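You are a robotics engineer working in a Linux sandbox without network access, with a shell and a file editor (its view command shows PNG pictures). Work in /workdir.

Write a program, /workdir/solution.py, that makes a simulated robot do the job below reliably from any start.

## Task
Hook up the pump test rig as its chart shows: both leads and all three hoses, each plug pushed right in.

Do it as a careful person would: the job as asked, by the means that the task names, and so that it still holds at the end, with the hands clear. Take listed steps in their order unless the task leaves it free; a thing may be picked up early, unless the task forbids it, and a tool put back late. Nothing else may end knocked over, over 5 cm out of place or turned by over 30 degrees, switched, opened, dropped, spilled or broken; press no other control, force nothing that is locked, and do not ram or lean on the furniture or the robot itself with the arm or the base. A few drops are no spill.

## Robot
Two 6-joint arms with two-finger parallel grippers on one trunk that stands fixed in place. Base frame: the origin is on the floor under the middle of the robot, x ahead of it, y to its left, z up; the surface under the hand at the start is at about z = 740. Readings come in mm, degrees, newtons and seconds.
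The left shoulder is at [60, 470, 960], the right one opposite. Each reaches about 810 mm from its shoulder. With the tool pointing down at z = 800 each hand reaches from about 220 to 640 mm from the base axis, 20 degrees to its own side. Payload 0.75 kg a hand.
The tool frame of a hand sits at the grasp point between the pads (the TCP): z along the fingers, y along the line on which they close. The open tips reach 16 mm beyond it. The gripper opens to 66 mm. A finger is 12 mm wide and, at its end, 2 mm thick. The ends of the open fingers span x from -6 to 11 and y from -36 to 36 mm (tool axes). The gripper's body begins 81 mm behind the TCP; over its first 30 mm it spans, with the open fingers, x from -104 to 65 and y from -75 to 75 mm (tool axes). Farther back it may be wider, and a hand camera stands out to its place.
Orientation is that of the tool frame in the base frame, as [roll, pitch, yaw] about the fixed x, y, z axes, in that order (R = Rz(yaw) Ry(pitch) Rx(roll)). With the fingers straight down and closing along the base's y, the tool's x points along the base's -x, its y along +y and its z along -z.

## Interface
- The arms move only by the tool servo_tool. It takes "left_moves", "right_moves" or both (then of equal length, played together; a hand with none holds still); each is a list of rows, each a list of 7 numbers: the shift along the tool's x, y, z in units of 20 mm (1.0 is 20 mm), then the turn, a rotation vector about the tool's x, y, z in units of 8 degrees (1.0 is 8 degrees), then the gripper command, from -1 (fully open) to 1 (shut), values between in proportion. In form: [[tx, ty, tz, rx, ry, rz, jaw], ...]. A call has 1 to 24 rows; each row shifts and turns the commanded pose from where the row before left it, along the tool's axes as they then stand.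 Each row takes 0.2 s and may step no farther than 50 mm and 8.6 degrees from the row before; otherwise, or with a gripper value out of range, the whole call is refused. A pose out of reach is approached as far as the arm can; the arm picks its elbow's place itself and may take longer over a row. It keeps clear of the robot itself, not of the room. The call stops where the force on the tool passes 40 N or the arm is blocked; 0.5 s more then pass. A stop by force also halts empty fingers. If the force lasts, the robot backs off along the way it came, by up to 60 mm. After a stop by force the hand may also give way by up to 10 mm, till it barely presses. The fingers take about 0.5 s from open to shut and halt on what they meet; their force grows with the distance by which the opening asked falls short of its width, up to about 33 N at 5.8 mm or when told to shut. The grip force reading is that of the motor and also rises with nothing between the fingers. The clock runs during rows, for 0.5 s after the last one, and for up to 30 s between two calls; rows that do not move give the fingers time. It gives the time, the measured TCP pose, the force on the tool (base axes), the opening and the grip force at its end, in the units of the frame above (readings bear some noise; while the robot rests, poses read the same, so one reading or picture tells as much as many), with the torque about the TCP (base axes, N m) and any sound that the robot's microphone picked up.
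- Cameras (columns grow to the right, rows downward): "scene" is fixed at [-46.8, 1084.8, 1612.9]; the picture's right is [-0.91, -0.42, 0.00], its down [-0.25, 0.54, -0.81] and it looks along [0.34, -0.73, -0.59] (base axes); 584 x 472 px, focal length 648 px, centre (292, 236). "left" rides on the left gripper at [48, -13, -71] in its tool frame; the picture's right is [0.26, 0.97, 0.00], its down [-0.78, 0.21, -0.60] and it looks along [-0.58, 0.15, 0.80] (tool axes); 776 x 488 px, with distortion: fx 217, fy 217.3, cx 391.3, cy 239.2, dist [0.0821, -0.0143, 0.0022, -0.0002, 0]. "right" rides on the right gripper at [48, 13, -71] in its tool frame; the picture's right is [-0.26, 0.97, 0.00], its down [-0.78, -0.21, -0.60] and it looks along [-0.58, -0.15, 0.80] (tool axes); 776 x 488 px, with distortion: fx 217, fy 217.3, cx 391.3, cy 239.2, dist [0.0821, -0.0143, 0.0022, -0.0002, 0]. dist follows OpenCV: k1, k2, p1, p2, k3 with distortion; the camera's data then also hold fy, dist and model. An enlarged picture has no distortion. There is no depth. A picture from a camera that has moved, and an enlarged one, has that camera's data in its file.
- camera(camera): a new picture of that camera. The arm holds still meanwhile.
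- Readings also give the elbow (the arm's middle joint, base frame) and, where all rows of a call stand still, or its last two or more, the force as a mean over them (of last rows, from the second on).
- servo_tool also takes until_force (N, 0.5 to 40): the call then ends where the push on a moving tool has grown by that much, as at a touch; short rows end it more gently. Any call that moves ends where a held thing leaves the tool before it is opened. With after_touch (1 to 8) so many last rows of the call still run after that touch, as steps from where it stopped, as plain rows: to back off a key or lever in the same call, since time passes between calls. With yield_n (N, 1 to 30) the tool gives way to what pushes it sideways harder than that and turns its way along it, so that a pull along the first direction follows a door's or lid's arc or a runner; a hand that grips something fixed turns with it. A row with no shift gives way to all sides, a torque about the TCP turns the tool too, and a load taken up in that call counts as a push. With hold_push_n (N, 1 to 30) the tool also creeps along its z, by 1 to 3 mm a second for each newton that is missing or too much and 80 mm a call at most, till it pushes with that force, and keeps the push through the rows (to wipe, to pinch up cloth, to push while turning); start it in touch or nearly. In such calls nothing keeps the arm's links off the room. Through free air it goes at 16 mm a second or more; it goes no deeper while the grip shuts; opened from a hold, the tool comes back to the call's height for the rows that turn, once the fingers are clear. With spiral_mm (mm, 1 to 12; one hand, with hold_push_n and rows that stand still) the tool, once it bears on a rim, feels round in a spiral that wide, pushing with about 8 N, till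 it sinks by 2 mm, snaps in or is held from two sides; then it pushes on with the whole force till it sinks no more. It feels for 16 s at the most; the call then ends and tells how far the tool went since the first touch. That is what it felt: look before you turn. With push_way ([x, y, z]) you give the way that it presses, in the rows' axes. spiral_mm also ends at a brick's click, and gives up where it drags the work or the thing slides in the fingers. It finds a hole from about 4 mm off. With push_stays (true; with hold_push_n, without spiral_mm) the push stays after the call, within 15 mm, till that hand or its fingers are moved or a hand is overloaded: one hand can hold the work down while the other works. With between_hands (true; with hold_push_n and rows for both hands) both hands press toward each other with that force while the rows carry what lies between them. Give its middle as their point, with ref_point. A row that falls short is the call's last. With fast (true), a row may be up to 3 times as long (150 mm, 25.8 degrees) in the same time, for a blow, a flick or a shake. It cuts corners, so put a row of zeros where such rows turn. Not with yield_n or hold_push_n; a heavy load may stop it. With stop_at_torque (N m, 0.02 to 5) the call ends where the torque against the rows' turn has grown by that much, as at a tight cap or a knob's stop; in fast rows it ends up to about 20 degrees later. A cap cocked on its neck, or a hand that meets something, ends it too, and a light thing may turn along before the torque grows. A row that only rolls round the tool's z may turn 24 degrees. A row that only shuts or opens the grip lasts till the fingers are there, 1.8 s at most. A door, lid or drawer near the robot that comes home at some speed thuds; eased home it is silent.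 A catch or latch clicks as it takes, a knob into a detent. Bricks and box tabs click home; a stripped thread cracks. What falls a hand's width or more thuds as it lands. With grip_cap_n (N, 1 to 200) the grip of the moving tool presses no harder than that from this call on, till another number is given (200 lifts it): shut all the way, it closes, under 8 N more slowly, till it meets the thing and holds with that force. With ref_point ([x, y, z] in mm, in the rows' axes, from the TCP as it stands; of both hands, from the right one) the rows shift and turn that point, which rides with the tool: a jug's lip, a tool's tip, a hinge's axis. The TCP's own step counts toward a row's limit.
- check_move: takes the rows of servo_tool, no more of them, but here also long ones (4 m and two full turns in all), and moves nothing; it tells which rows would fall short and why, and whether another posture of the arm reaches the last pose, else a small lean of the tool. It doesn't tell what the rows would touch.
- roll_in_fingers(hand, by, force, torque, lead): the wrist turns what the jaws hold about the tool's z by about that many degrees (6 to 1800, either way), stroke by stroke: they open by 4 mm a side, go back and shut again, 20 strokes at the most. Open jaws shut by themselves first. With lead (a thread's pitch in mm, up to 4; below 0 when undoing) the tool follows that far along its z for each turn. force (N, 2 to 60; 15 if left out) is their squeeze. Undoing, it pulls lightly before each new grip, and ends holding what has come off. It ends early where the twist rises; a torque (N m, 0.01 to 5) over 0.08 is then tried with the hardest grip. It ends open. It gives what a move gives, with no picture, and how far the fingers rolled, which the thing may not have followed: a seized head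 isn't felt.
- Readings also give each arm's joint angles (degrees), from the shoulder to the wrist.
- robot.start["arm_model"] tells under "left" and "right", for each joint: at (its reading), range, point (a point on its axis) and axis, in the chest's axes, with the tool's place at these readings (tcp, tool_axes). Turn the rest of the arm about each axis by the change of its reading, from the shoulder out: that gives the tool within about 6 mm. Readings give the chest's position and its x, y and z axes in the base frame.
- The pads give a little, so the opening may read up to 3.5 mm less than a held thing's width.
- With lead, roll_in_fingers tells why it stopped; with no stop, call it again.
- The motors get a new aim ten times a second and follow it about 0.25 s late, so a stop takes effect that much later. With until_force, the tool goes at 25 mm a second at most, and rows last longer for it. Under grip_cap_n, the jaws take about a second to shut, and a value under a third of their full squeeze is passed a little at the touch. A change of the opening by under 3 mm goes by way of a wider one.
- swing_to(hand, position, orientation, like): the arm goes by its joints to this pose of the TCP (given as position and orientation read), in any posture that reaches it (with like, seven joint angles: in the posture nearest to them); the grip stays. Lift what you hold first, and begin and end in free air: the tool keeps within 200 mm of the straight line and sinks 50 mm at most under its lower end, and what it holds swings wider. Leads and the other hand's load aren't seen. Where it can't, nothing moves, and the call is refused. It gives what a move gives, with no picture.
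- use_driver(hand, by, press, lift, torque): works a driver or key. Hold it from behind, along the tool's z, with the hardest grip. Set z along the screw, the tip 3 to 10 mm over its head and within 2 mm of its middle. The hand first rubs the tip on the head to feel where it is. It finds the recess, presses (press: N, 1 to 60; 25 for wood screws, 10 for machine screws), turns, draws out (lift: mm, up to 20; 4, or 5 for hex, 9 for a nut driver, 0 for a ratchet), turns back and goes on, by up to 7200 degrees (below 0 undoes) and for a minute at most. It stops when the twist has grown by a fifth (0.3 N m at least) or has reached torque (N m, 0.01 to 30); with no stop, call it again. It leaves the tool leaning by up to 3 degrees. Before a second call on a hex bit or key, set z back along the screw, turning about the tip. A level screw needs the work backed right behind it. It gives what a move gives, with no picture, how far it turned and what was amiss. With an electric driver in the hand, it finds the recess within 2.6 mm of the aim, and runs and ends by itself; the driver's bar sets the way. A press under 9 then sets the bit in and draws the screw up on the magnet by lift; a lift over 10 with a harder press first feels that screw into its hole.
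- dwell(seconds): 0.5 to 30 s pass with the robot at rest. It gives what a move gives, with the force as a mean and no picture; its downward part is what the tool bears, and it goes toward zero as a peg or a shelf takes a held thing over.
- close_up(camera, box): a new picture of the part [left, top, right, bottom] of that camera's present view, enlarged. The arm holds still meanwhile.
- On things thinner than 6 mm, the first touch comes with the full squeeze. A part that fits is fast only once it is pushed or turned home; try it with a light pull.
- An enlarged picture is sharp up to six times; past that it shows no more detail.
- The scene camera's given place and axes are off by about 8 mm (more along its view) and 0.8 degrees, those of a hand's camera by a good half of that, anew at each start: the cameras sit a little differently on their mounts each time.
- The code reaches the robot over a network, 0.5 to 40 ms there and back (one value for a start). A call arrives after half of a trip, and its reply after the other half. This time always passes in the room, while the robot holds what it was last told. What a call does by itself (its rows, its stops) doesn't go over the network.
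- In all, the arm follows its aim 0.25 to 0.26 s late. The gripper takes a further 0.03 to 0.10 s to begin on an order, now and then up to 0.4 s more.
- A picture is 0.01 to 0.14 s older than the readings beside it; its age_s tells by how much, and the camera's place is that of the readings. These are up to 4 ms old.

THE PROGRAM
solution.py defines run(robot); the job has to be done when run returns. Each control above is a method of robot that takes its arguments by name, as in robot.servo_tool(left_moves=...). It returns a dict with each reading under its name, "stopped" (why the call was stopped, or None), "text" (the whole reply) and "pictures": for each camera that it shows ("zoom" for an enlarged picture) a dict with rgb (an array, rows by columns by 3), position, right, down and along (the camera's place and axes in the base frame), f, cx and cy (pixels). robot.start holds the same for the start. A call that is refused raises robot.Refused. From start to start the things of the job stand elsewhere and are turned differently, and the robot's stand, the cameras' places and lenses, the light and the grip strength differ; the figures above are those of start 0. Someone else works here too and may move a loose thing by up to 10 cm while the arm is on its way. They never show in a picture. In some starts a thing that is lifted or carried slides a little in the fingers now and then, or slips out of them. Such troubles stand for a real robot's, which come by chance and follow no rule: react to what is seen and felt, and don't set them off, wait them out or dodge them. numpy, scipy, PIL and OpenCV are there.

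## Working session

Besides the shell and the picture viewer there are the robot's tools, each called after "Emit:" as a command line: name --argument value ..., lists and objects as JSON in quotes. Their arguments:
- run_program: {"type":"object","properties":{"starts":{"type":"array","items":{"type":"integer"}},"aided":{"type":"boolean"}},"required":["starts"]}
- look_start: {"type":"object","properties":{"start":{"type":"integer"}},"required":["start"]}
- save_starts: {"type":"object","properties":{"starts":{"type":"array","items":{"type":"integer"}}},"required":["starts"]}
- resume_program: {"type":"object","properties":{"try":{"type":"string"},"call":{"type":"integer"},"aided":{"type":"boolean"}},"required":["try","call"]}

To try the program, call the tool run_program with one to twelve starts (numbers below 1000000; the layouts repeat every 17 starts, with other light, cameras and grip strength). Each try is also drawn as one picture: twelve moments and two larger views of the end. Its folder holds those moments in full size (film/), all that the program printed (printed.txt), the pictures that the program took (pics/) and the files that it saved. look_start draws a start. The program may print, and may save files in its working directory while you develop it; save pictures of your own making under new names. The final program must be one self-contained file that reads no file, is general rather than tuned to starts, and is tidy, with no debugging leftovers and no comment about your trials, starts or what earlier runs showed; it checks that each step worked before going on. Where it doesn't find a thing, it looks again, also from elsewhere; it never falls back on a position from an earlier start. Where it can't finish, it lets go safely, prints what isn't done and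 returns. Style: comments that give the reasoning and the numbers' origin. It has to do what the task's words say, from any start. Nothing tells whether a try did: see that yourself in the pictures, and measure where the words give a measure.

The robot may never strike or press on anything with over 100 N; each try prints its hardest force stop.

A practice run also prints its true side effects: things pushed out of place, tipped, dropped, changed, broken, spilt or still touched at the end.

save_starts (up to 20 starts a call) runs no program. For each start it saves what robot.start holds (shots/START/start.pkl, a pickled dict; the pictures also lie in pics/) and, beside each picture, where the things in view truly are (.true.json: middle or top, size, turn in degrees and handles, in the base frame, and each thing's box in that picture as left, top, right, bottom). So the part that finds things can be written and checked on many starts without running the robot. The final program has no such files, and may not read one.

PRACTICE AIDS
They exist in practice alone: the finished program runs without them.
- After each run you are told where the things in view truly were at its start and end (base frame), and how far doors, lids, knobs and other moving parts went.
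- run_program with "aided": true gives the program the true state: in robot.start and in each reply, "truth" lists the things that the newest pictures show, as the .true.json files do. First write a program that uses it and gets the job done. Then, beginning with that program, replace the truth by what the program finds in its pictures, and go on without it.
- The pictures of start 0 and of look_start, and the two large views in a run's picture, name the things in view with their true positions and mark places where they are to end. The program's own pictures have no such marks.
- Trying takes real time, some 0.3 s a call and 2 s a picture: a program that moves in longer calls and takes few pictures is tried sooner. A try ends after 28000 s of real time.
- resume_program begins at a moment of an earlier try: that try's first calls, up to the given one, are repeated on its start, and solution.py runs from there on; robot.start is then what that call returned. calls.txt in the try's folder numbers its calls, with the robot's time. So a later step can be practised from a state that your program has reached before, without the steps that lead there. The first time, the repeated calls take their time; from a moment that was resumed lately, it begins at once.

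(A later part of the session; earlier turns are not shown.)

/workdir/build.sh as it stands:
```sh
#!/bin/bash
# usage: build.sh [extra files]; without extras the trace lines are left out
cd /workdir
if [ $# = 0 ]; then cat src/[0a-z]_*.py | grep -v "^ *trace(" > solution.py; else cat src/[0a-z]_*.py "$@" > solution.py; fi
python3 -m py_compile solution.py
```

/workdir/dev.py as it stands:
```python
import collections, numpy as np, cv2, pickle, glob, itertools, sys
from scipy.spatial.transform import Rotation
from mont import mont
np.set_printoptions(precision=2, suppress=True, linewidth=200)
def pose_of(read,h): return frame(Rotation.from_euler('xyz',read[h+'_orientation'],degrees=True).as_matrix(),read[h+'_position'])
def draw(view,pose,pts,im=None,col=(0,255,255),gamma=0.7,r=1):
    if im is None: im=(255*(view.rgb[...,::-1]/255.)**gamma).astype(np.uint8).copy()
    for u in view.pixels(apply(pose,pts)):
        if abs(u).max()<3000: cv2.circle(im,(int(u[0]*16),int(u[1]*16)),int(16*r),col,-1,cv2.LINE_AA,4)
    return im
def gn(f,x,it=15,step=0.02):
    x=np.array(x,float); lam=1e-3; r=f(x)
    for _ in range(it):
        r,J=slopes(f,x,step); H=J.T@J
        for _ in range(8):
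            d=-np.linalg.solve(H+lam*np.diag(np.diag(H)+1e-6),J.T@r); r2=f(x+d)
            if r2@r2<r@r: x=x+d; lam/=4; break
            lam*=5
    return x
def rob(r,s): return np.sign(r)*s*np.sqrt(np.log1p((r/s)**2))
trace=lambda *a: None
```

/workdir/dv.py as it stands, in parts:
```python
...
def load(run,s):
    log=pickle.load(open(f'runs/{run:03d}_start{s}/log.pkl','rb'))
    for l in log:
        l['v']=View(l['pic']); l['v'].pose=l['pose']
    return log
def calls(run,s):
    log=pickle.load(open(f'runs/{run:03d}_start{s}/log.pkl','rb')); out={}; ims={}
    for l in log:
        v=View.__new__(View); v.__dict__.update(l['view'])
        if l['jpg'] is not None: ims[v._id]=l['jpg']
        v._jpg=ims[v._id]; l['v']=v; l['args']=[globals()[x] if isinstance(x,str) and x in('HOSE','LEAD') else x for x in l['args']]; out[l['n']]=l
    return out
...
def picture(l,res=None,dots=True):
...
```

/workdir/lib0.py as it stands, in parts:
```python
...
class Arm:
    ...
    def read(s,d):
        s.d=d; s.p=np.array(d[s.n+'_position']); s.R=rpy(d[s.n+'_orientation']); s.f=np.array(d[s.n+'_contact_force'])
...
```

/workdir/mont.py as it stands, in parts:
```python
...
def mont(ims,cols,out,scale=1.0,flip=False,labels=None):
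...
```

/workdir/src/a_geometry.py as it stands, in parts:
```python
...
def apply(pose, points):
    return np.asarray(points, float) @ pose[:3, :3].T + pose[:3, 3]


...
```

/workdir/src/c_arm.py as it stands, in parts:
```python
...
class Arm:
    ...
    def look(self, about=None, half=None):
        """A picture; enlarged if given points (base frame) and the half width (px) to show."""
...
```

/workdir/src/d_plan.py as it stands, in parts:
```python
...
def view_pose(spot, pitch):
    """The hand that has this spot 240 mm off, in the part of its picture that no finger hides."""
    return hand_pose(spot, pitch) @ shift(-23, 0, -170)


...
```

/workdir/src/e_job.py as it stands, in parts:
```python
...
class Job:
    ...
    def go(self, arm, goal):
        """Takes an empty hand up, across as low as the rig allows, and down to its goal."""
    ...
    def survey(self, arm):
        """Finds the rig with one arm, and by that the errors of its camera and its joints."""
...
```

Emit:
run_program --starts '[0,2,3,4,12]' --aided true

```text
start 0: the program ran to its end; ended at 685 s after 449 calls; force stops 0; side effects: none; picture: runs/016_start0/film.png
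truly, at the start (base frame, mm): red lead middle [328.0, 513.0, 743.0]; red power plug middle [443.0, 467.0, 748.0], turned -128.0 degrees; red power plug middle [399.0, 412.0, 748.0], turned -128.0 degrees; black lead middle [360.0, 279.0, 743.0]; black power plug middle [473.0, 328.0, 748.0], turned -83.0 degrees; black power plug middle [482.0, 259.0, 748.0], turned -83.0 degrees; blue hose middle [290.0, 243.0, 745.0]; blue hose plug middle [410.0, 205.0, 749.0], turned -123.0 degrees; blue hose plug middle [371.0, 148.0, 748.0], turned -124.0 degrees; yellow hose middle [338.0, 31.0, 744.0]; yellow hose plug middle [462.0, 47.0, 748.0], turned -99.0 degrees; yellow hose plug middle [452.0, -22.0, 748.0], turned -99.0 degrees; green hose middle [342.0, -143.0, 744.0]; green hose plug middle [444.0, -71.0, 748.0], turned -71.0 degrees; green hose plug middle [467.0, -137.0, 748.0], turned -71.0 degrees; cell pack middle [320.0, -305.0, 748.0], turned 0.0 degrees
truly, at the end (base frame, mm): red lead middle [397.0, 396.0, 767.0]; red power plug middle [510.0, 468.0, 792.0], turned -90.0 degrees; red power plug middle [509.0, 318.0, 791.0], turned -90.0 degrees; black lead middle [401.0, 318.0, 766.0]; black power plug middle [510.0, 408.0, 792.0], turned -90.0 degrees; black power plug middle [510.0, 229.0, 792.0], turned -90.0 degrees; blue hose middle [397.0, 105.0, 767.0]; blue hose plug middle [512.0, 173.0, 792.0], turned -90.0 degrees; blue hose plug middle [512.0, 38.0, 792.0], turned -90.0 degrees; yellow hose middle [408.0, -1.0, 769.0]; yellow hose plug middle [512.0, 117.0, 792.0], turned -90.0 degrees; yellow hose plug middle [512.0, -120.0, 792.0], turned -90.0 degrees; green hose middle [399.0, -103.0, 766.0]; green hose plug middle [512.0, -32.0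, 792.0], turned -90.0 degrees; green hose plug middle [512.0, -184.0, 792.0], turned -90.0 degrees; brown spares box right front ear middle [280.0, -471.0, 741.0], turned to -0.0 degrees (shut 90.0, open 0.0)
truly, parts that move: brown spares box right front ear turns from 90 (shut) to 0 (open) degrees: -0 at the start, -0 to -0 on the way, -0 at the end; brown spares box wall top turns from 90 (shut) to 0 (open) degrees: -0 at the start, -0 to -0 on the way, -0 at the end
All ten plugs are seen right in. missed 0 relay 0 press 2 stops 0 heard [] calls 449 []

start 2: the program ran to its end; ended at 1061 s after 643 calls; force stops 0; side effects: none; picture: runs/016_start2/film.png
truly, at the start (base frame, mm): red lead middle [330.0, 461.0, 743.0]; red power plug middle [451.0, 435.0, 748.0], turned -118.0 degrees; red power plug middle [418.0, 374.0, 748.0], turned -118.0 degrees; black lead middle [289.0, 297.0, 743.0]; black power plug middle [413.0, 302.0, 748.0], turned -104.0 degrees; black power plug middle [395.0, 234.0, 748.0], turned -104.0 degrees; blue hose middle [339.0, 193.0, 744.0]; blue hose plug middle [468.0, 210.0, 748.0], turned -110.0 degrees; blue hose plug middle [445.0, 144.0, 748.0], turned -110.0 degrees; yellow hose middle [295.0, -34.0, 744.0]; yellow hose plug middle [409.0, 18.0, 748.0], turned -82.0 degrees; yellow hose plug middle [419.0, -51.0, 748.0], turned -82.0 degrees; green hose middle [260.0, -170.0, 744.0]; green hose plug middle [345.0, -78.0, 748.0], turned -59.0 degrees; green hose plug middle [381.0, -137.0, 748.0], turned -59.0 degrees; cell pack middle [320.0, -305.0, 748.0], turned 0.0 degrees
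truly, at the end (base frame, mm): red lead middle [398.0, 400.0, 765.0]; red power plug middle [510.0, 468.0, 792.0], turned -90.0 degrees; red power plug middle [509.0, 318.0, 791.0], turned -87.0 degrees; black lead middle [400.0, 320.0, 766.0]; black power plug middle [510.0, 408.0, 792.0], turned -90.0 degrees; black power plug middle [510.0, 229.0, 792.0], turned -89.0 degrees; blue hose middle [400.0, 87.0, 768.0]; blue hose plug middle [512.0, 173.0, 792.0], turned -89.0 degrees; blue hose plug middle [512.0, 38.0, 792.0], turned -90.0 degrees; yellow hose middle [409.0, -2.0, 767.0]; yellow hose plug middle [512.0, 117.0, 792.0], turned -90.0 degrees; yellow hose plug middle [512.0, -120.0, 792.0], turned -90.0 degrees; green hose middle [398.0, -107.0, 767.0]; green hose plug middle [512.0, -32.0, 792.0], turned -90.0 degrees; green hose plug middle [512.0, -184.0, 792.0], turned -90.0 degrees; brown spares box right front ear middle [280.0, -471.0, 741.0], turned to -0.0 degrees (shut 90.0, open 0.0)
truly, parts that move: brown spares box right front ear turns from 90 (shut) to 0 (open) degrees: -0 at the start, -0 to -0 on the way, -0 at the end
All ten plugs are seen right in. missed 4 relay 10 press 0 stops 0 heard [] calls 643 ["with the black cable: the plug doesn't snap in"]

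start 3: the program ran to its end; ended at 688 s after 433 calls; force stops 0; side effects: none; picture: runs/016_start3/film.png
truly, at the start (base frame, mm): red lead middle [286.0, 348.0, 743.0]; red power plug middle [407.0, 327.0, 748.0], turned -117.0 degrees; red power plug middle [376.0, 264.0, 748.0], turned -117.0 degrees; black lead middle [271.0, 206.0, 743.0]; black power plug middle [395.0, 205.0, 748.0], turned -107.0 degrees; black power plug middle [374.0, 138.0, 748.0], turned -107.0 degrees; blue hose middle [299.0, 7.0, 744.0]; blue hose plug middle [423.0, 26.0, 748.0], turned -98.0 degrees; blue hose plug middle [413.0, -43.0, 748.0], turned -98.0 degrees; yellow hose middle [278.0, -232.0, 744.0]; yellow hose plug middle [348.0, -129.0, 748.0], turned -50.0 degrees; yellow hose plug middle [393.0, -182.0, 748.0], turned -50.0 degrees; green hose middle [270.0, -337.0, 744.0]; green hose plug middle [365.0, -256.0, 748.0], turned -66.0 degrees; green hose plug middle [394.0, -320.0, 748.0], turned -66.0 degrees; nozzle pack middle [410.0, -455.0, 749.0], turned 0.0 degrees
truly, at the end (base frame, mm): red lead middle [347.0, 245.0, 767.0]; red power plug middle [460.0, 318.0, 792.0], turned -90.0 degrees; red power plug middle [460.0, 168.0, 792.0], turned -90.0 degrees; black lead middle [351.0, 167.0, 766.0]; black power plug middle [460.0, 258.0, 792.0], turned -91.0 degrees; black power plug middle [460.0, 79.0, 792.0], turned -90.0 degrees; blue hose middle [347.0, -43.0, 767.0]; blue hose plug middle [462.0, 23.0, 792.0], turned -90.0 degrees; blue hose plug middle [462.0, -112.0, 792.0], turned -90.0 degrees; yellow hose middle [359.0, -144.0, 782.0]; yellow hose plug middle [462.0, -33.0, 792.0], turned -90.0 degrees;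 yellow hose plug middle [462.0, -270.0, 792.0], turned -90.0 degrees; green hose middle [348.0, -259.0, 767.0]; green hose plug middle [462.0, -182.0, 792.0], turned -90.0 degrees; green hose plug middle [462.0, -334.0, 792.0], turned -90.0 degrees; cell pack middle [270.0, -455.0, 748.0], turned 0.0 degrees
All ten plugs are seen right in. missed 0 relay 1 press 0 stops 0 heard [] calls 433 ['with the red cable: no arm reaches the plug', "with the green cable: the socket doesn't show"]

start 4: the program ran to its end; ended at 954 s after 560 calls; force stops 0; side effects: none; picture: runs/016_start4/film.png
truly, at the start (base frame, mm): red lead middle [274.0, 368.0, 744.0]; red power plug middle [381.0, 441.0, 748.0], turned -67.0 degrees; red power plug middle [391.0, 371.0, 748.0], turned -72.0 degrees; black lead middle [317.0, 285.0, 743.0]; black power plug middle [438.0, 304.0, 748.0], turned -96.0 degrees; black power plug middle [430.0, 234.0, 748.0], turned -98.0 degrees; blue hose middle [327.0, 182.0, 744.0]; blue hose plug middle [446.0, 138.0, 748.0], turned -128.0 degrees; blue hose plug middle [402.0, 84.0, 748.0], turned -128.0 degrees; yellow hose middle [294.0, -46.0, 744.0]; yellow hose plug middle [399.0, 23.0, 748.0], turned -72.0 degrees; yellow hose plug middle [420.0, -43.0, 748.0], turned -72.0 degrees; green hose middle [299.0, -246.0, 744.0]; green hose plug middle [379.0, -150.0, 748.0], turned -56.0 degrees; green hose plug middle [418.0, -208.0, 748.0], turned -56.0 degrees; cell pack middle [320.0, -355.0, 748.0], turned 0.0 degrees
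truly, at the end (base frame, mm): red lead middle [399.0, 354.0, 769.0]; red power plug middle [510.0, 418.0, 792.0], turned -90.0 degrees; red power plug middle [510.0, 268.0, 792.0], turned -90.0 degrees; black lead middle [401.0, 268.0, 765.0]; black power plug middle [510.0, 358.0, 792.0], turned -89.0 degrees; black power plug middle [510.0, 179.0, 792.0], turned -90.0 degrees; blue hose middle [397.0, 56.0, 767.0]; blue hose plug middle [512.0, 123.0, 792.0], turned -90.0 degrees; blue hose plug middle [512.0, -12.0, 792.0], turned -90.0 degrees; yellow hose middle [408.0, -52.0, 771.0]; yellow hose plug middle [512.0, 67.0, 792.0], turned -90.0 degrees; yellow hose plug middle [512.0, -170.0, 792.0], turned -90.0 degrees; green hose middle [398.0, -159.0, 766.0]; green hose plug middle [512.0, -82.0, 792.0], turned -90.0 degrees; green hose plug middle [512.0, -234.0, 792.0], turned -90.0 degrees; brown spares box right front ear middle [280.0, -521.0, 741.0], turned to -0.0 degrees (shut 90.0, open 0.0)
truly, parts that move: brown spares box right front ear turns from 90 (shut) to 0 (open) degrees: -0 at the start, -0 to -0 on the way, -0 at the end
All ten plugs are seen right in. missed 0 relay 8 press 1 stops 0 heard [] calls 560 []

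start 12: the program ran to its end; ended at 681 s after 434 calls; force stops 0; side effects: none; picture: runs/016_start12/film.png
truly, at the start (base frame, mm): red lead middle [275.0, 225.0, 744.0]; red power plug middle [395.0, 257.0, 748.0], turned -93.0 degrees; red power plug middle [393.0, 187.0, 748.0], turned -92.0 degrees; black lead middle [355.0, 258.0, 743.0]; black power plug middle [479.0, 263.0, 748.0], turned -104.0 degrees; black power plug middle [462.0, 195.0, 748.0], turned -104.0 degrees; blue hose middle [296.0, 39.0, 744.0]; blue hose plug middle [414.0, 82.0, 748.0], turned -86.0 degrees; blue hose plug middle [418.0, 12.0, 748.0], turned -86.0 degrees; yellow hose middle [351.0, -164.0, 745.0]; yellow hose plug middle [461.0, -105.0, 748.0], turned -78.0 degrees; yellow hose plug middle [476.0, -174.0, 748.0], turned -78.0 degrees; green hose middle [350.0, -242.0, 745.0]; green hose plug middle [470.0, -275.0, 748.0], turned -121.0 degrees; green hose plug middle [434.0, -335.0, 748.0], turned -121.0 degrees; cell pack middle [320.0, -405.0, 748.0], turned 0.0 degrees
truly, at the end (base frame, mm): red lead middle [398.0, 289.0, 767.0]; red power plug middle [510.0, 368.0, 792.0], turned -89.0 degrees; red power plug middle [510.0, 218.0, 792.0], turned -90.0 degrees; black lead middle [401.0, 221.0, 765.0]; black power plug middle [510.0, 308.0, 792.0], turned -89.0 degrees; black power plug middle [509.0, 129.0, 791.0], turned -91.0 degrees; blue hose middle [397.0, 6.0, 767.0]; blue hose plug middle [512.0, 73.0, 792.0], turned -90.0 degrees; blue hose plug middle [512.0, -62.0, 792.0], turned -90.0 degrees; yellow hose middle [407.0, -102.0, 772.0]; yellow hose plug middle [512.0, 17.0, 792.0], turned -89.0 degrees; yellow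 hose plug middle [512.0, -220.0, 792.0], turned -90.0 degrees; green hose middle [398.0, -204.0, 766.0]; green hose plug middle [512.0, -132.0, 792.0], turned -90.0 degrees; green hose plug middle [512.0, -284.0, 791.0], turned -89.0 degrees; cell pack middle [320.0, -405.0, 748.0], turned 0.0 degrees
All ten plugs are seen right in. missed 0 relay 0 press 1 stops 0 heard [] calls 434 []
```

```bash
cd /workdir && cat > lg.sh <<'EOF'
#!/bin/bash
# compact log: lg.sh run start
grep -v "^    [ap]" runs/$(printf %03d $1)_start$2/log.txt | sed -E 's/array\(\[ */(/g; s/\]\)/)/g; s/\., +/,/g; s/ +/ /g; s/\[([0-9]+) t=[0-9]+ c=([0-9]+)\]/{\1,c\2}/g' | awk '/^ off|^ grip|held|socket [01]|refit/{printf " |%s",$0; next} {printf "\n%s",$0}' | cut -c1-${3:-330}
EOF
chmod +x lg.sh; ./lg.sh 16 2 250 | grep -v inspect
```

```text
right [533. 222.4 792.1 0. 0. -0.9] [ 0. -0.4 0.7 -1.7 -0.4 -0.9] [6, 9, 3, 6]
left [518.3 227.7 793.7 0. 0. -0.2] [ 0. -0.5 0.2 -0.7 2. -2.5] [9, 10, 2, 7]
{1,c27}{6,c29}{11,c31}{16,c34}red [(0.87, (-93,137,-44.), -28), (0.87, (-60,199,-44.), -28)]
black [(0.87, (-97,69,-45.), -15), (0.8, (-115,1,-44.), -15)]
blue [(0.87, (-67,-89,-44.), -20), (0.86, (-43,-24,-45.), -20)]
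yellow [(0.85, (-92,-278,-44.), 8), (0.83, (-103,-209,-44.), 8)]
green [(0.81, (-169,-302,-44.), 30), (0.76, (-132,-362,-44.), 32)]
{21,c37}red [(0.88, (-94,137,-44.), -28), (0.87, (-60,199,-44.), -28)]
== red TIMER IN 2.8 left 35 -20  |{22,c40} refit 1.0 [-1.2 -0.3 1.3 -0. 0. -0. ] 750.9 | off [ 1.6 -0.8 1.2] [-0.7 -0.8 1.6] | grip 14.7 |{23,c47} held 0.81 [-0.3 0.3 0.2 -0. 0.6 0.1] 14.7 |{24,c48} socket 0.99 [1.4 0.4 0.5]
{25,c68}red [(0.88, (-94,136,-44.), -28)]
== red SUPPLY OUT 2.5 left 10 0 ('RELAY', (-130. , 149. , -43.3, 0. , 0. , 20. )) |{26,c70} refit 1.0 [-0.1 0.4 2.1 0. -0.2 0.1] 751.7 | off [0.8 0.6 2.2] [ 0.9 -0.5 1.9] | grip 15.4
{27,c81}red [(0.88, (-123,139,-44.), -15)]
== red SUPPLY OUT 4.0 left 5 0 ('RELAY', (-130. , 149. , -43.3, 0. , 0. , 20. )) |{28,c83} refit 1.0 [ 0.5 0.5 0.9 -0. -0.2 -0.1] 750.4 | off [0.6 0.3 0.9] [ 0.7 -0.4 1.6] | grip 14.8
{29,c93}red [(0.88, (-122,138,-44.), -12)]
== red SUPPLY OUT 4.0 left 5 0 ('RELAY', (-130. , 149. , -43.3, 0. , 0. , 20. )) |{30,c95} refit 1.0 [ 0.4 0.6 0. -0. -0.4 -0. ] 750.0 | off [0.2 0.7 0.1] [ 0.7 -0.5 1.2] | grip 14.7
{31,c105}red [(0.88, (-122,137,-44.), -12)]
== red SUPPLY OUT 4.0 left 5 0 ('RELAY', (-130. , 149. , -43.3, 0. , 0. , 20. )) |{32,c107} refit 1.0 [ 0.2 0.5 0.4 -0. -0.4 -0.1] 750.2 | off [0.1 0.4 0.8] [ 0.3 -0.6 1.8] | grip 14.7
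{33,c117}red [(0.88, (-122,136,-44.), -13)]
== red SUPPLY OUT 4.0 left 5 0 ('RELAY', (-130. , 149. , -43.3, 0. , 0. , 20. )) |{34,c119} refit 1.0 [-0.2 0.6 1. 0. -0.3 0.2] 750.4 | off [0.6 0.1 0.5] [0.4 0. 1.7] | grip 15.0
{35,c129}yellow [(0.87, (-102,-208,-45.), 9), (0.87, (-91,-278,-45.), 7)]
== yellow GAUGE IN 8.0 right 40 0  |{36,c134} refit 1.0 [-1.3 -0.2 1.5 -0. 1. 0.3] 748.5 | off [2.3 3. 2.5] [-2. -3.4 3.1] | off [2.4 3. 2.2] [1.1 1.2 0.1] | off [1.4 1.6 1.2] [ 1.8 1.9 -1.7] | grip 15.9 |{37,c143} held 0.74 [-0.4 0.1 0.6 -0. 0.2 0.1
{39,c170}yellow [(0.82, (-103,-198,-44.), 41)]
== yellow PUMP OUT 5.1 left 20 0  |{40,c175} refit 1.0 [ 0.8 2.1 1.2 -0. 0.6 -1.9] 750.5 | off [ 1.4 -0.4 -0.6] [0.5 0. 1.7] | grip 16.9 |{41,c182} held 0.78 [ 0.3 0.4 2.2 0. -0.3 0. ] 16.0 |{42,c183} socket 0.95 [1. 0.8 0.3]
{43,c208}blue [(0.87, (-44,-23,-44.), -20), (0.86, (-67,-89,-44.), -20)]
== blue TANK FEED 7.3 left 25 0  |{44,c210} refit 1.0 [ 0.3 0.5 -0. -0. 0.2 -0.2] 750.0 | off [ 0.7 -1.1 -0.2] [-3.2 2.5 3.5] | grip 15.6 |{45,c217} held 0.72 [-0.2 0.4 1.1 0. -0.3 0.2] 15.6 |{46,c218} socket 0.5 [0.8 0.7 0.9]
{47,c242}blue [(0.87, (-42,-11,-44.), 22)]
== blue PUMP IN 11.2 left 35 0  |{48,c244} refit 1.0 [ 0.4 1. 1.5 -0. 0.2 -0.2] 751.6 | off [0.1 0.1 0.3] [-1.2 1.7 1.6] | grip 15.6 |{49,c251} held 0.78 [-0.3 0.4 0.8 0. -0. 0.2] 15.6 |{50,c252} socket 0.91 [0.8 0.9 0.4]
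{51,c277}black [(0.88, (-115,1,-45.), -14), (0.87, (-97,69,-45.), -15)]
== black PUMP POWER 4.1 left 35 0  |{52,c280} refit 0.97 [-1.2 0.3 0.1 -0. -1.3 -0.3] 749.0 | off [1.7 2. 1. ] [-3.2 3. 6.4] | grip 14.9 |{53,c288} held 1.0 [-0.2 0.2 2.9 -0. -2.5 -0.4] 14.9 |{54,c289} socket 0.99 [0.6 0.4 1.1]
 MISSED |{55,c304} held 1.0 [ 0.2 -0. 0.6 -0. -2.6 -0.1] 14.9 |{56,c305} socket 0.99 [0.6 0.5 0.8]
 MISSED |{57,c320} held 1.0 [-0.2 -0. 0.8 -0. -1.5 -0.1] 14.9 |{58,c321} socket 0.99 [0.9 0. 0.9]
 MISSED |{59,c337} held 1.0 [-0.1 -0.1 -0.1 -0. 0.6 0.1] 14.9 |{60,c338} socket 0.99 [1. 0.8 0.6]
 MISSED
Setback with the black cable: the plug doesn't snap in
{61,c362}black [(0.87, (-98,12,-45.), 16), (0.87, (-99,80,-45.), 33)]
== black TIMER OUT 7.9 left 30 20  |{62,c364} refit 0.82 [ 0.7 0.5 2.1 -0. -2. -1. ] 750.9 | off [ 0.9 -0.1 1.4] [-0.6 1.3 2.1] | grip 14.6 |{63,c371} held 0.93 [-0.8 0.1 1.2 -0. -1.9 -0.1] 14.5 |{64,c372} socket 0.91 [1.4 1.1 0.5]
{65,c393}black [(0.86, (-91,5,-45.), -35)]
== black PUMP POWER 6.0 left 10 0 ('RELAY', (-90. , 0. , -43.3, 0. , 0. , 0. )) |{66,c395} refit 0.94 [ 0.2 0.7 1.7 -0. -0.7 -0.1] 750.1 | off [-1.2 -0.2 0.6] [-0.8 0.4 1.3] | grip 15.9
{67,c405}black [(0.87, (-87,-9,-45.), -36)]
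== black PUMP POWER 6.0 left 10 0 ('RELAY', (-90. , 0. , -43.3, 0. , 0. , 0. )) |{68,c407} refit 0.99 [0. 0.4 0.9 0. 0.5 0.5] 749.4 | off [2.8 1.4 3.8] [-0.1 -0.1 1.2] | off [ 0.3 -0.1 -0. ] [ 0.6 -0.7 0.8] | grip 15.0
{69,c418}black [(0.87, (-90,-10,-45.), -35)]
== black PUMP POWER 6.0 left 10 0 ('RELAY', (-90. , 0. , -43.3, 0. , 0. , 0. )) |{70,c420} refit 0.99 [ 0.2 0.3 0.4 -0. -0.4 -0.1] 749.2 | off [0.9 0.2 0.5] [-0.9 -0.3 1.4] | grip 14.8
{71,c430}black [(0.87, (-87,-7,-45.), -33)]
== black PUMP POWER 6.0 left 10 0 ('RELAY', (-90. , 0. , -43.3, 0. , 0. , 0. )) |{72,c432} refit 0.94 [ 0.3 0.1 0.6 -0. -0.5 -0.1] 749.1 | off [-0.5 0.3 0.4] [-0.2 -0.7 1.7] | grip 14.9
{73,c443}green [(0.86, (-132,-362,-44.), 32), (0.85, (-168,-302,-44.), 31)]
== green TANK RETURN 6.6 right 40 0  |{74,c446} refit 0.99 [-1.9 1.1 0.2 -0. 1.7 0.2] 748.1 | off [ 0.7 0.4 -0.1] [-1.7 -1.2 1.4] | grip 15.6 |{75,c454} held 0.7 [-0.1 0.1 0. -0. -0.5 -0.2] 15.6 |{76,c455} socket 0.5 [ 0.5 -0.4 0.4]
{77,c481}green [(0.83, (-119,-382,-44.), -31)]
== green GAUGE OUT 8.9 right 40 0  |{78,c483} refit 1.0 [ 0.2 -0. -0. 0. 0.7 0.1] 748.1 | off [0.2 0. 0.4] [-2.5 -3. 2.9] | grip 16.3 |{79,c490} held 0.71 [-0.3 0. 1. 0. 0.4 -0.4] 16.2 |{80,c491} socket 0.93 [ 1.2 0.2 -0.1]
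{105,c545}red [(0.88, (-122,128,-43.), -21)]
== red SUPPLY OUT 5.2 left 5 0 ('RELAY', (-130. , 89. , -43.3, 0. , 0. , 20. )) |{106,c547} refit 1.0 [-0.1 0.2 0.9 -0. -0.7 -0. ] 751.4 | off [-0.2 1.1 1. ] [0.8 0.8 1.5] | grip 15.2
{107,c557}red [(0.87, (-103,65,-42.), -4)]
== red SUPPLY OUT 3.9 left 35 10  |{108,c560} refit 1.0 [-1.5 0.5 -0.1 -0. 0.2 1.1] 751.5 | off [ 2.4 -1.3 2.7] [-1. 0.8 2.1] | grip 16.5 |{109,c567} held 0.82 [ 0. -0. 0.1 0. 0.9 -0.5] 16.5 |{110,c568} socket 0.73 [0.9 0.6 0.5]
{111,c588}black [(0.87, (-90,-7,-46.), -45)]
== black PUMP POWER 0.9 left 20 0  |{112,c590} refit 1.0 [-0.1 0.5 2.6 0. -0.2 0.2] 750.8 | off [-2.4 -0.4 -0.7] [-1.1 1.9 0.8] | grip 15.7 |{113,c598} held 1.0 [ 0.1 0.2 -0.1 0. 1.9 -0.4] 16.0 |{114,c599} socket 0.99 [1. 0.4 1. ]
All ten plugs are seen right in.
```

```bash
cd /workdir && ./lg.sh 16 4 130 | grep -v "inspect.* -\?0\.[0-4]"; ./lg.sh 16 3 330 | grep -B3 -A3 -i "setback\|relay"
```

```text
right [518.8 182.9 791.4 0. 0. 0.4] [-0. 0.1 -0. 0.7 1. 0.1] [7, 8, 4, 7]
left [529.2 188.3 791. 0. 0. 0.9] [-0. 0.5 -0.4 3.2 0.5 -3.6] [8, 10, 3, 8]
{1,c27}{6,c29}{11,c31}{16,c35}red [(0.88, (-119,197,-44.), 18), (0.88, (-129,268,-45.), 22)]
black [(0.88, (-79,53,-46.), -8), (0.87, (-71,122,-46.), -7)]
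blue [(0.88, (-113,-102,-45.), -38), (0.87, (-68,-50,-44.), -38)]
yellow [(0.86, (-93,-219,-45.), 18), (0.85, (-112,-153,-45.), 17)]
green [(0.87, (-96,-382,-44.), 33), (0.85, (-134,-323,-44.), 33)]
{21,c38}black [(0.88, (-79,53,-45.), -8), (0.88, (-71,123,-45.), -7)]
== black PUMP POWER 7.3 left 40 0  |{22,c41} refit 0.94 [ 3.3 0.1 0.7 -0. -3.4 -0.4] 746.5 | off [-0.9 1.3 2. ] [-4.8 3.2 5.8] | g
{26,c76}black [(0.88, (-68,130,-45.), 14)]
== black TIMER OUT 8.4 left 30 10  |{27,c78} refit 0.95 [ 1.9 0.3 1.2 -0. -1.3 -0.1] 747.3 | off [ 1.5 -0.1 0.1] [-1.8 1.7 2.2] | 
{30,c106}red [(0.88, (-119,197,-44.), 18), (0.88, (-129,268,-44.), 23)]
== red TIMER IN 3.4 left 30 20  |{31,c109} refit 1.0 [ 1.2 -0.1 0.8 -0. 0.3 -0.2] 747.4 | off [-0.3 1.5 -0.1] [-0.9 -0.4 1.2] | gr
{34,c138}red [(0.88, (-113,182,-42.), -5)]
== red SUPPLY OUT 3.2 left 5 0 ('RELAY', (-170. , 179. , -43.3, 0. , 0. , 20. )) |{35,c140} refit 1.0 [ 0.7 0.5 -0.5 0. -0.5 0.2] 
{36,c150}red [(0.88, (-168,159,-43.), -30)]
== red SUPPLY OUT 2.2 left 5 0 ('RELAY', (-170. , 179. , -43.3, 0. , 0. , 20. )) |{37,c152} refit 1.0 [ 0.6 0.3 -0.1 -0. -0.2 0.8]
{38,c162}red [(0.88, (-166,161,-43.), -21)]
== red SUPPLY OUT 2.3 left 5 0 ('RELAY', (-170. , 179. , -43.3, 0. , 0. , 20. )) |{39,c164} refit 1.0 [ 0.4 0.5 0.1 -0. 0.4 0.6] 7
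{40,c174}red [(0.81, (-166,163,-43.), -19)]
== red SUPPLY OUT 2.0 left 5 0 ('RELAY', (-170. , 179. , -43.3, 0. , 0. , 20. )) |{41,c176} refit 1.0 [ 0.7 1. 0.3 -0. 0.5 1.2] 74
{42,c186}red [(0.74, (-165,164,-43.), -20)]
== red SUPPLY OUT 2.0 left 5 0 ('RELAY', (-170. , 179. , -43.3, 0. , 0. , 20. )) |{43,c188} refit 1.0 [ 0.5 0.9 0.6 -0. 0.9 2.1] 7
{44,c199}green [(0.88, (-134,-323,-45.), 33), (0.86, (-95,-382,-44.), 33)]
== green GAUGE OUT 6.0 right 10 0 ('RELAY', (-90. , -400. , -43.3, 0. , 0. , -20. )) |{45,c201} refit 1.0 [ 1.1 1.3 -0.9 0. 0.1 0.
{46,c212}green [(0.88, (-134,-323,-44.), 33), (0.87, (-87,-393,-44.), 17)]
== green GAUGE OUT 4.3 right 40 0  |{47,c215} refit 1.0 [ 0.8 1.9 0.3 -0. 1.1 0.5] 747.6 | off [ 0.3 1.1 -0.8] [-3.8 -2.7 3.7] | g
{50,c248}green [(0.88, (-135,-321,-44.), 33)]
== green TANK RETURN 2.0 right 20 10  |{51,c250} refit 1.0 [ 1.2 0.7 0.6 -0. -0.2 -0.1] 747.8 | off [0.2 0.4 0.4] [-1.3 -2.8 1.5] 
{54,c283}yellow [(0.87, (-113,-153,-45.), 17), (0.85, (-92,-220,-45.), 17)]
== yellow PUMP OUT 10.9 left 30 0  |{55,c288} refit 1.0 [0.4 1.8 1.4 0. 0.5 0.2] 747.1 | off [ 0.4 1.1 -0.6] [-2.8 4. 3.8] | grip 
{58,c321}yellow [(0.88, (-87,-231,-44.), -19)]
== yellow GAUGE IN 8.7 right 40 0  |{59,c326} refit 1.0 [-0.9 -1.5 1.7 0. 1.4 -0.2] 748.8 | off [-0. -1.5 1. ] [-1.2 -3.8 1.3] | g
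{62,c360}blue [(0.88, (-113,-103,-44.), -38), (0.88, (-68,-49,-44.), -38)]
== blue PUMP IN 5.1 left 20 0  |{63,c362} refit 1.0 [ 0.9 -0.7 -0.2 0. 0.3 0.2] 746.7 | off [ 2.1 -0.9 1.7] [-0.2 1.8 1.1] | grip 
{66,c397}blue [(0.88, (-112,-103,-44.), -31)]
== blue TANK FEED 5.5 left 25 -10  |{67,c399} refit 1.0 [ 1.3 -0.4 0.3 0. 0.7 0.1] 747.1 | off [ 0.9 -0.8 2.3] [-1.9 2.6 1.9] | gr
{74,c436}{75,c436}inspect SUPPLY OUT None
{76,c438}{77,c438}inspect SUPPLY OUT None
{78,c440}{79,c440}inspect PUMP POWER 0.89
== PRESS black PUMP POWER 11.2 left 35 0 |{80,c442} refit 0.93 [ 1.7 0.9 -0.6 0. -1.3 0.3] 790.4 | off [-0.4 1.8 -0.4] [-2.2 2.8 1
{95,c478}{96,c480}red [(0.87, (-168,164,-43.), -22)]
== red SUPPLY OUT 2.3 left 5 0 ('RELAY', (-170. , 29. , -43.3, 0. , 0. , 20. )) |{97,c482} refit 1.0 [ 0.6 0.5 0.2 -0. 0.9 0.9] 74
{98,c493}red [(0.61, (-169,16,-43.), -31)]
== red SUPPLY OUT 5.4 left 10 0 ('RELAY', (-90. , 59. , -43.3, 0. , 0. , 0. )) |{99,c495} refit 1.0 [ 0.3 0.5 0.5 0. 1.2 -0.1] 748
{100,c505}red [(0.64, (-90,53,-43.), -6)]
== red SUPPLY OUT 7.1 left 40 10  |{101,c508} refit 1.0 [ 0.7 0.5 0.8 -0. 1.4 3.5] 748.9 | off [ 1.1 -0.3 -2.2] [-1. 1.5 1.8] | gr
All ten plugs are seen right in.
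green [(0.72, (-99,-330,-44.), 24), (0.7, (-71,-393,-44.), 25)]
{16,c34}red [(0.88, (-84,179,-44.), -27), (0.88, (-53,242,-45.), -27)]
== red TIMER IN -inf right 5 -30 
Setback with the red cable: no arm reaches the plug
{17,c36}red [(0.88, (-84,179,-44.), -27), (0.88, (-53,242,-45.), -27)]
== red SUPPLY OUT -0.2 left 15 0  |{18,c38} refit 1.0 [-0.7 -0.5 0.9 -0. 1.2 0.2] 750.9 | off [-0.1 1.3 -0. ] [-2.3 1.7 1.6] | grip 14.7 |{19,c45} held 0.82 [-0. 0. 0.4 -0. -1.5 -0.3] 14.7 |{20,c46} socket 0.67 [0.9 1.1 0.6]
{21,c68}red [(0.88, (-46,254,-44.), 21)]
--
{45,c267}yellow [(0.87, (-62,-266,-44.), -22)]
== yellow GAUGE IN 8.6 right 40 0  |{46,c269} refit 1.0 [ 0.6 -0.3 0.6 0. 1.3 -0.1] 747.0 | off [-0.1 1.5 1.3] [-0.6 -1.9 2.1] | grip 15.8 |{47,c276} held 0.82 [-0. -0. 1. -0. -0.7 -0.1] 15.8 |{48,c277} socket 1.0 [1.8 0.1 1. ]
{49,c301}green [(0.88, (-98,-329,-44.), 24), (0.87, (-69,-394,-44.), 24)]
== green GAUGE OUT 1.3 right 10 0 ('RELAY', (-90. , -400. , -43.3, 0. , 0. , -20. )) |{50,c303} refit 1.0 [ 0.9 0.2 0.2 -0. 0.7 -0.4] 746.4 | off [ 1.1 0.1 -0. ] [-0.2 -0.1 1.6] | grip 15.9
{51,c314}green [(0.88, (-97,-334,-44.), 14), (0.87, (-86,-394,-44.), 6)]
== green GAUGE OUT 1.2 right 35 0  |{52,c317} refit 1.0 [ 1.2 0.1 2.1 -0. 0.8 -0.1] 748.8 | off [ 0.3 -1.2 -0.2] [-1.6 -1. 2.4] | grip 16.0 |{53,c324} held 0.81 [-0.5 -0.1 0.1 -0. -0.5 -0.1] 16.0 |{54,c325} socket 1.0 [ 1.7 -0.4 0.8]
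{55,c349}green [(0.88, (-97,-331,-43.), 13)]
== green TANK RETURN 4.9 right 35 0  |{56,c352} refit 1.0 [ 1.7 -0.7 1.1 -0. 0. -0.6] 748.5 | off [ 1.1 -0.3 0.2] [-1.6 -0.7 2.6] | grip 17.4 |{57,c360} held 0.88 [-0.6 0. 0.3 -0. 0.7 0.3] 17.4 |{58,c361} socket 0.23 [ 0.5 -0.4 0.3]
Setback with the green cable: the socket doesn't show
{59,c369}{60,c371}green [(0.63, (-95,-325,-43.), 17)]
== green TANK RETURN 3.6 right 35 0  |{61,c374} refit 1.0 [ 0.6 -0.7 1.2 -0. -0.1 -0.5] 748.5 | off [7.5 3.3 5.6] [-0.8 1.3 6.2] | off [ 1.6 -0.6 -1.1] [ 0.9 -0.1 3.5] | grip 15.7 |{62,c383} held 0.82 [-0.1 -0.1 1.4 -0. 0.1 0.1] 15.7 |{63,c384} socket 0.5 [ 0.5 -0.6 0.8]
{64,c411}{65,c411}inspect TIMER IN -0.36
```

```bash
cd /workdir && awk '/^\[53 /,/^\[57 /' runs/016_start2/log.txt | cut -c1-100; python3 - <<'EOF'
import pickle,numpy as np
np.set_printoptions(precision=2,suppress=True,linewidth=200)
for m in pickle.load(open('/workdir/runs/016_start2/moves.pkl','rb')):
    if 286<=m['c']<=304: print(m['c'],m['aim'],m['aim']-m['read'],m['n'])
EOF
cat > t8.py <<'EOF'
exec(open('dv.py').read())
ims=[];lab=[]
for a in sys.argv[1:]:
    r,s,*ns=map(int,a.split(',')); C=calls(r,s)
    for n in ns: ims.append(picture(C[n])); lab.append(f"{s}/{n} {C[n]['fn']}")
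mont(ims,3,'tmp/m.png',.6,flip=True,labels=lab)
EOF
OMP_NUM_THREADS=1 python3 t8.py 16,2,53,54,76 16,3,58,63 15,1,64
```

```text
[53 t=494 c=288] held 1.0 [-0.2  0.2  2.9 -0.  -2.5 -0.4] 14.9
[54 t=494 c=289] socket 0.99 [0.6 0.4 1.1]
    a [-11.1  -1.6  -0.2] [-3.7  1.9  0.3]
    a [-8.4  0.  -1. ] [-3.1  0.6  2.2]
    a [-6.5  0.3  0.3] [-1.4  0.9  1.7]
    a [-4.9  0.5  0.1] [-3.6  1.9  0.7]
    a [-2.6 -0.4  0.2] [-2.2  1.1  0. ]
    a [-0.7  0.2 -0.1] [-2.9  1.3  1. ]
    a [ 0.4 -0.5 -0.8] [-4.9  2.5  3.6]
    p 0 [ 0.2 -0.8 -2.1] [-9.1  1.9  3.9] 
    p 3 [ 0.3 -1.  -2.2] [-11.    2.5   0.7] 
    p 6 [ 0.4 -1.  -2.1] [-12.5   2.5   2.6] 
    p 9 [ 0.5 -1.  -2.1] [-16.8   2.8   0.5] 
 MISSED
[55 t=511 c=304] held 1.0 [ 0.2 -0.   0.6 -0.  -2.6 -0.1] 14.9
[56 t=511 c=305] socket 0.99 [0.6 0.5 0.8]
    a [-10.6  -0.3   1.5] [-3.1  1.8  1.7]
    a [-9.   0.4  0.5] [-2.5 -0.1  1.4]
    a [-6.7  0.1  0.7] [-3.6  2.1  0.8]
    a [-4.5 -0.1  0.6] [-3.4  1.1  0.1]
    a [-2.7 -0.4 -0.5] [-3.   1.4  1.1]
    a [-0.3 -0.4 -0.2] [-4.1  2.8  0.8]
    a [ 0.6 -0.2 -0.3] [-4.5  2.6  2.1]
    p 0 [ 0.8 -0.5 -0.8] [-7.5  2.1  2.3] 
    p 3 [ 0.6 -0.4 -0.9] [-9.3  1.5  2.8] 
    p 6 [ 0.7 -0.4 -0.8] [-11.    2.1   1. ] 
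    p 9 [ 1.1 -0.3 -0.7] [-19.1   2.8   2.8] 
 MISSED
[57 t=530 c=320] held 1.0 [-0.2 -0.   0.8 -0.  -1.5 -0.1] 14.9
286 [-40.05  33.1  102.26  54.7   24.94 -82.85] [ 0.06 -0.42 -0.2   0.03  0.29 -0.17] 25
287 [-41.08  39.95 102.05  66.14  22.13 -95.93] [-0.5   0.24 -0.15  0.59 -0.22 -0.84] 5
290 [-37.77  40.25  98.16  54.15  22.38 -81.96] [ 0.18  0.14 -0.07  0.44  0.02 -0.26] 20
291 [-37.5   40.36  97.88  53.78  22.4  -81.41] [ 0.14 -0.09  0.1   0.24 -0.1  -0.09] 2
292 [-37.32  40.46  97.53  53.41  22.43 -80.86] [ 0.16  0.04 -0.17 -0.63  0.01  0.26] 2
293 [-37.17  40.7   97.09  53.04  22.46 -80.31] [ 0.15  0.13 -0.32 -0.7   0.09  0.6 ] 2
294 [-37.03  40.94  96.65  52.67  22.49 -79.76] [ 0.15  0.09 -0.18 -0.41  0.11  0.49] 2
295 [-36.83  41.14  96.27  52.29  22.52 -79.21] [ 0.11  0.12 -0.27 -0.51  0.2   0.55] 2
296 [-36.67  41.35  95.85  51.91  22.56 -78.66] [ 0.23  0.06 -0.28 -0.33  0.14  0.68] 2
297 [-36.51  41.56  95.44  51.54  22.6  -78.11] [ 0.43  0.05 -0.49 -0.29  0.04  0.71] 2
298 [-35.92  41.36  95.11  51.81  22.52 -78.16] [ 1.04 -0.19 -0.78 -0.02 -0.09  0.43] 2
299 [-35.38  41.21  94.76  52.    22.46 -78.13] [ 1.54 -0.34 -1.02  0.61 -0.2  -0.01] 2
300 [-34.85  41.07  94.42  52.18  22.4  -78.09] [ 2.04 -0.47 -1.36  0.84 -0.21  0.03] 2
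301 [-36.75  41.26  96.02  52.07  22.54 -78.9 ] [ 0.33 -0.4   0.23  0.11 -0.23  0.26] 2
302 [-37.78  38.8   98.67  53.79  22.   -80.7 ] [-0.47 -1.32  0.45 -0.58  0.08  0.23] 3
303 [-40.46  38.4  101.06  57.09  22.55 -87.13] [-0.26 -1.18  0.35 -1.38  0.06  1.05] 3
```

View /workdir/tmp/m.png

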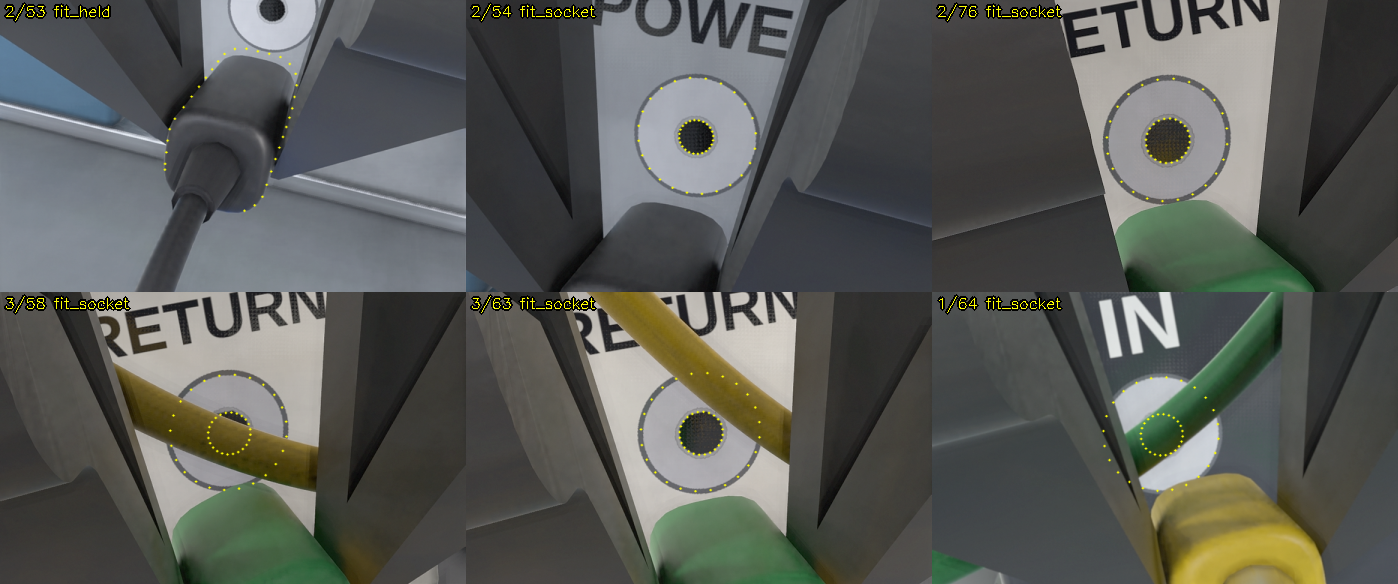

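```bash
cd /workdir && ls runs/016_start3/film runs/016_start3/pics | head -30; cat > x_u.py <<'EOF'
def experiment(job):
    robot=job.arms[0].robot; out=[]
    for arm in job.arms:
        job.survey(arm)
        for x,y,pitch in ([(-110,-330,0),(-110,-200,0),(-110,-260,30)] if arm.side<0 else [(-110,190,0),(-110,60,0),(-110,-60,10),(-110,120,40)]):
            job.go(arm,view_pose(apply(arm.rig,[x,y,-43]),pitch)); v=arm.look(); out.append((v,arm.rig))
    pickle.dump([(dict(v.__dict__),r) for v,r in out],open('u.pkl','wb'))
    print('done')
EOF
./build.sh x_dev.py x_u.py; tail -2 runs/016_start0/calls.txt
```

```text
runs/016_start3/film:
00_0s.png
01_34s.png
02_58s.png
03_111s.png
04_136s.png
05_175s.png
06_219s.png
07_275s.png
08_342s.png
09_472s.png
10_581s.png
11_688s.png

runs/016_start3/pics:
000_left.json
000_left.png
000_right.json
000_right.png
000_scene.json
000_scene.png
005_zoom.json
005_zoom.png
008_right.json
008_right.png
010_right.json
010_right.png
013_right.json
013_right.png
015_right.json
448 680.7 s servo_tool
449 684.9 s servo_tool
```

Emit:
resume_program --try "016_start0" --call 449 --aided true

```text
start 0: the program ran to its end; ended at 684 s after 0 calls; force stops 0; side effects: none; picture: runs/017_start0/film.png
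truly, at the start (base frame, mm): red lead middle [328.0, 513.0, 743.0]; red power plug middle [443.0, 467.0, 748.0], turned -128.0 degrees; red power plug middle [399.0, 412.0, 748.0], turned -128.0 degrees; black lead middle [360.0, 279.0, 743.0]; black power plug middle [473.0, 328.0, 748.0], turned -83.0 degrees; black power plug middle [482.0, 259.0, 748.0], turned -83.0 degrees; blue hose middle [290.0, 243.0, 745.0]; blue hose plug middle [410.0, 205.0, 749.0], turned -123.0 degrees; blue hose plug middle [371.0, 148.0, 748.0], turned -124.0 degrees; yellow hose middle [338.0, 31.0, 744.0]; yellow hose plug middle [462.0, 47.0, 748.0], turned -99.0 degrees; yellow hose plug middle [452.0, -22.0, 748.0], turned -99.0 degrees; green hose middle [342.0, -143.0, 744.0]; green hose plug middle [444.0, -71.0, 748.0], turned -71.0 degrees; green hose plug middle [467.0, -137.0, 748.0], turned -71.0 degrees; cell pack middle [320.0, -305.0, 748.0], turned 0.0 degrees
truly, at the end (base frame, mm): red lead middle [396.0, 395.0, 766.0]; red power plug middle [507.0, 468.0, 791.0], turned -89.0 degrees; red power plug middle [510.0, 318.0, 792.0], turned -90.0 degrees; black lead middle [401.0, 318.0, 766.0]; black power plug middle [510.0, 408.0, 792.0], turned -90.0 degrees; black power plug middle [510.0, 229.0, 792.0], turned -90.0 degrees; blue hose middle [397.0, 105.0, 767.0]; blue hose plug middle [512.0, 173.0, 792.0], turned -90.0 degrees; blue hose plug middle [512.0, 38.0, 792.0], turned -90.0 degrees; yellow hose middle [408.0, -1.0, 769.0]; yellow hose plug middle [512.0, 117.0, 792.0], turned -89.0 degrees; yellow hose plug middle [512.0, -120.0, 792.0], turned -90.0 degrees; green hose middle [399.0, -103.0, 765.0]; green hose plug middle [512.0, -32.0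, 792.0], turned -90.0 degrees; green hose plug middle [512.0, -184.0, 792.0], turned -90.0 degrees; brown spares box right front ear middle [280.0, -471.0, 741.0], turned to -0.0 degrees (shut 90.0, open 0.0)
truly, parts that move: brown spares box right front ear turns from 90 (shut) to 0 (open) degrees: -0 at the start, -0 to -0 on the way, -0 at the end
Traceback (most recent call last):
  File "solution.py", line 1377, in run
    if 'experiment' in globals(): experiment(Job(Spy(robot)))
                                             ~~~^^^^^^^^^^^^
  File "solution.py", line 1128, in __init__
    self.arms = [Arm(robot, "right"), Arm(robot, "left")]
                 ~~~^^^^^^^^^^^^^^^^
  File "solution.py", line 604, in __init__
    self.given_mount = inv(self.read) @ View(robot.start["pictures"][name]).given
                                             ~~~~~~~~~~~~~~~~~~~~~~~^^^^^^
KeyError: 'right'

KeyError: 'right' missed 0 relay 0 press 0 stops 0 heard [] calls 0 []
```

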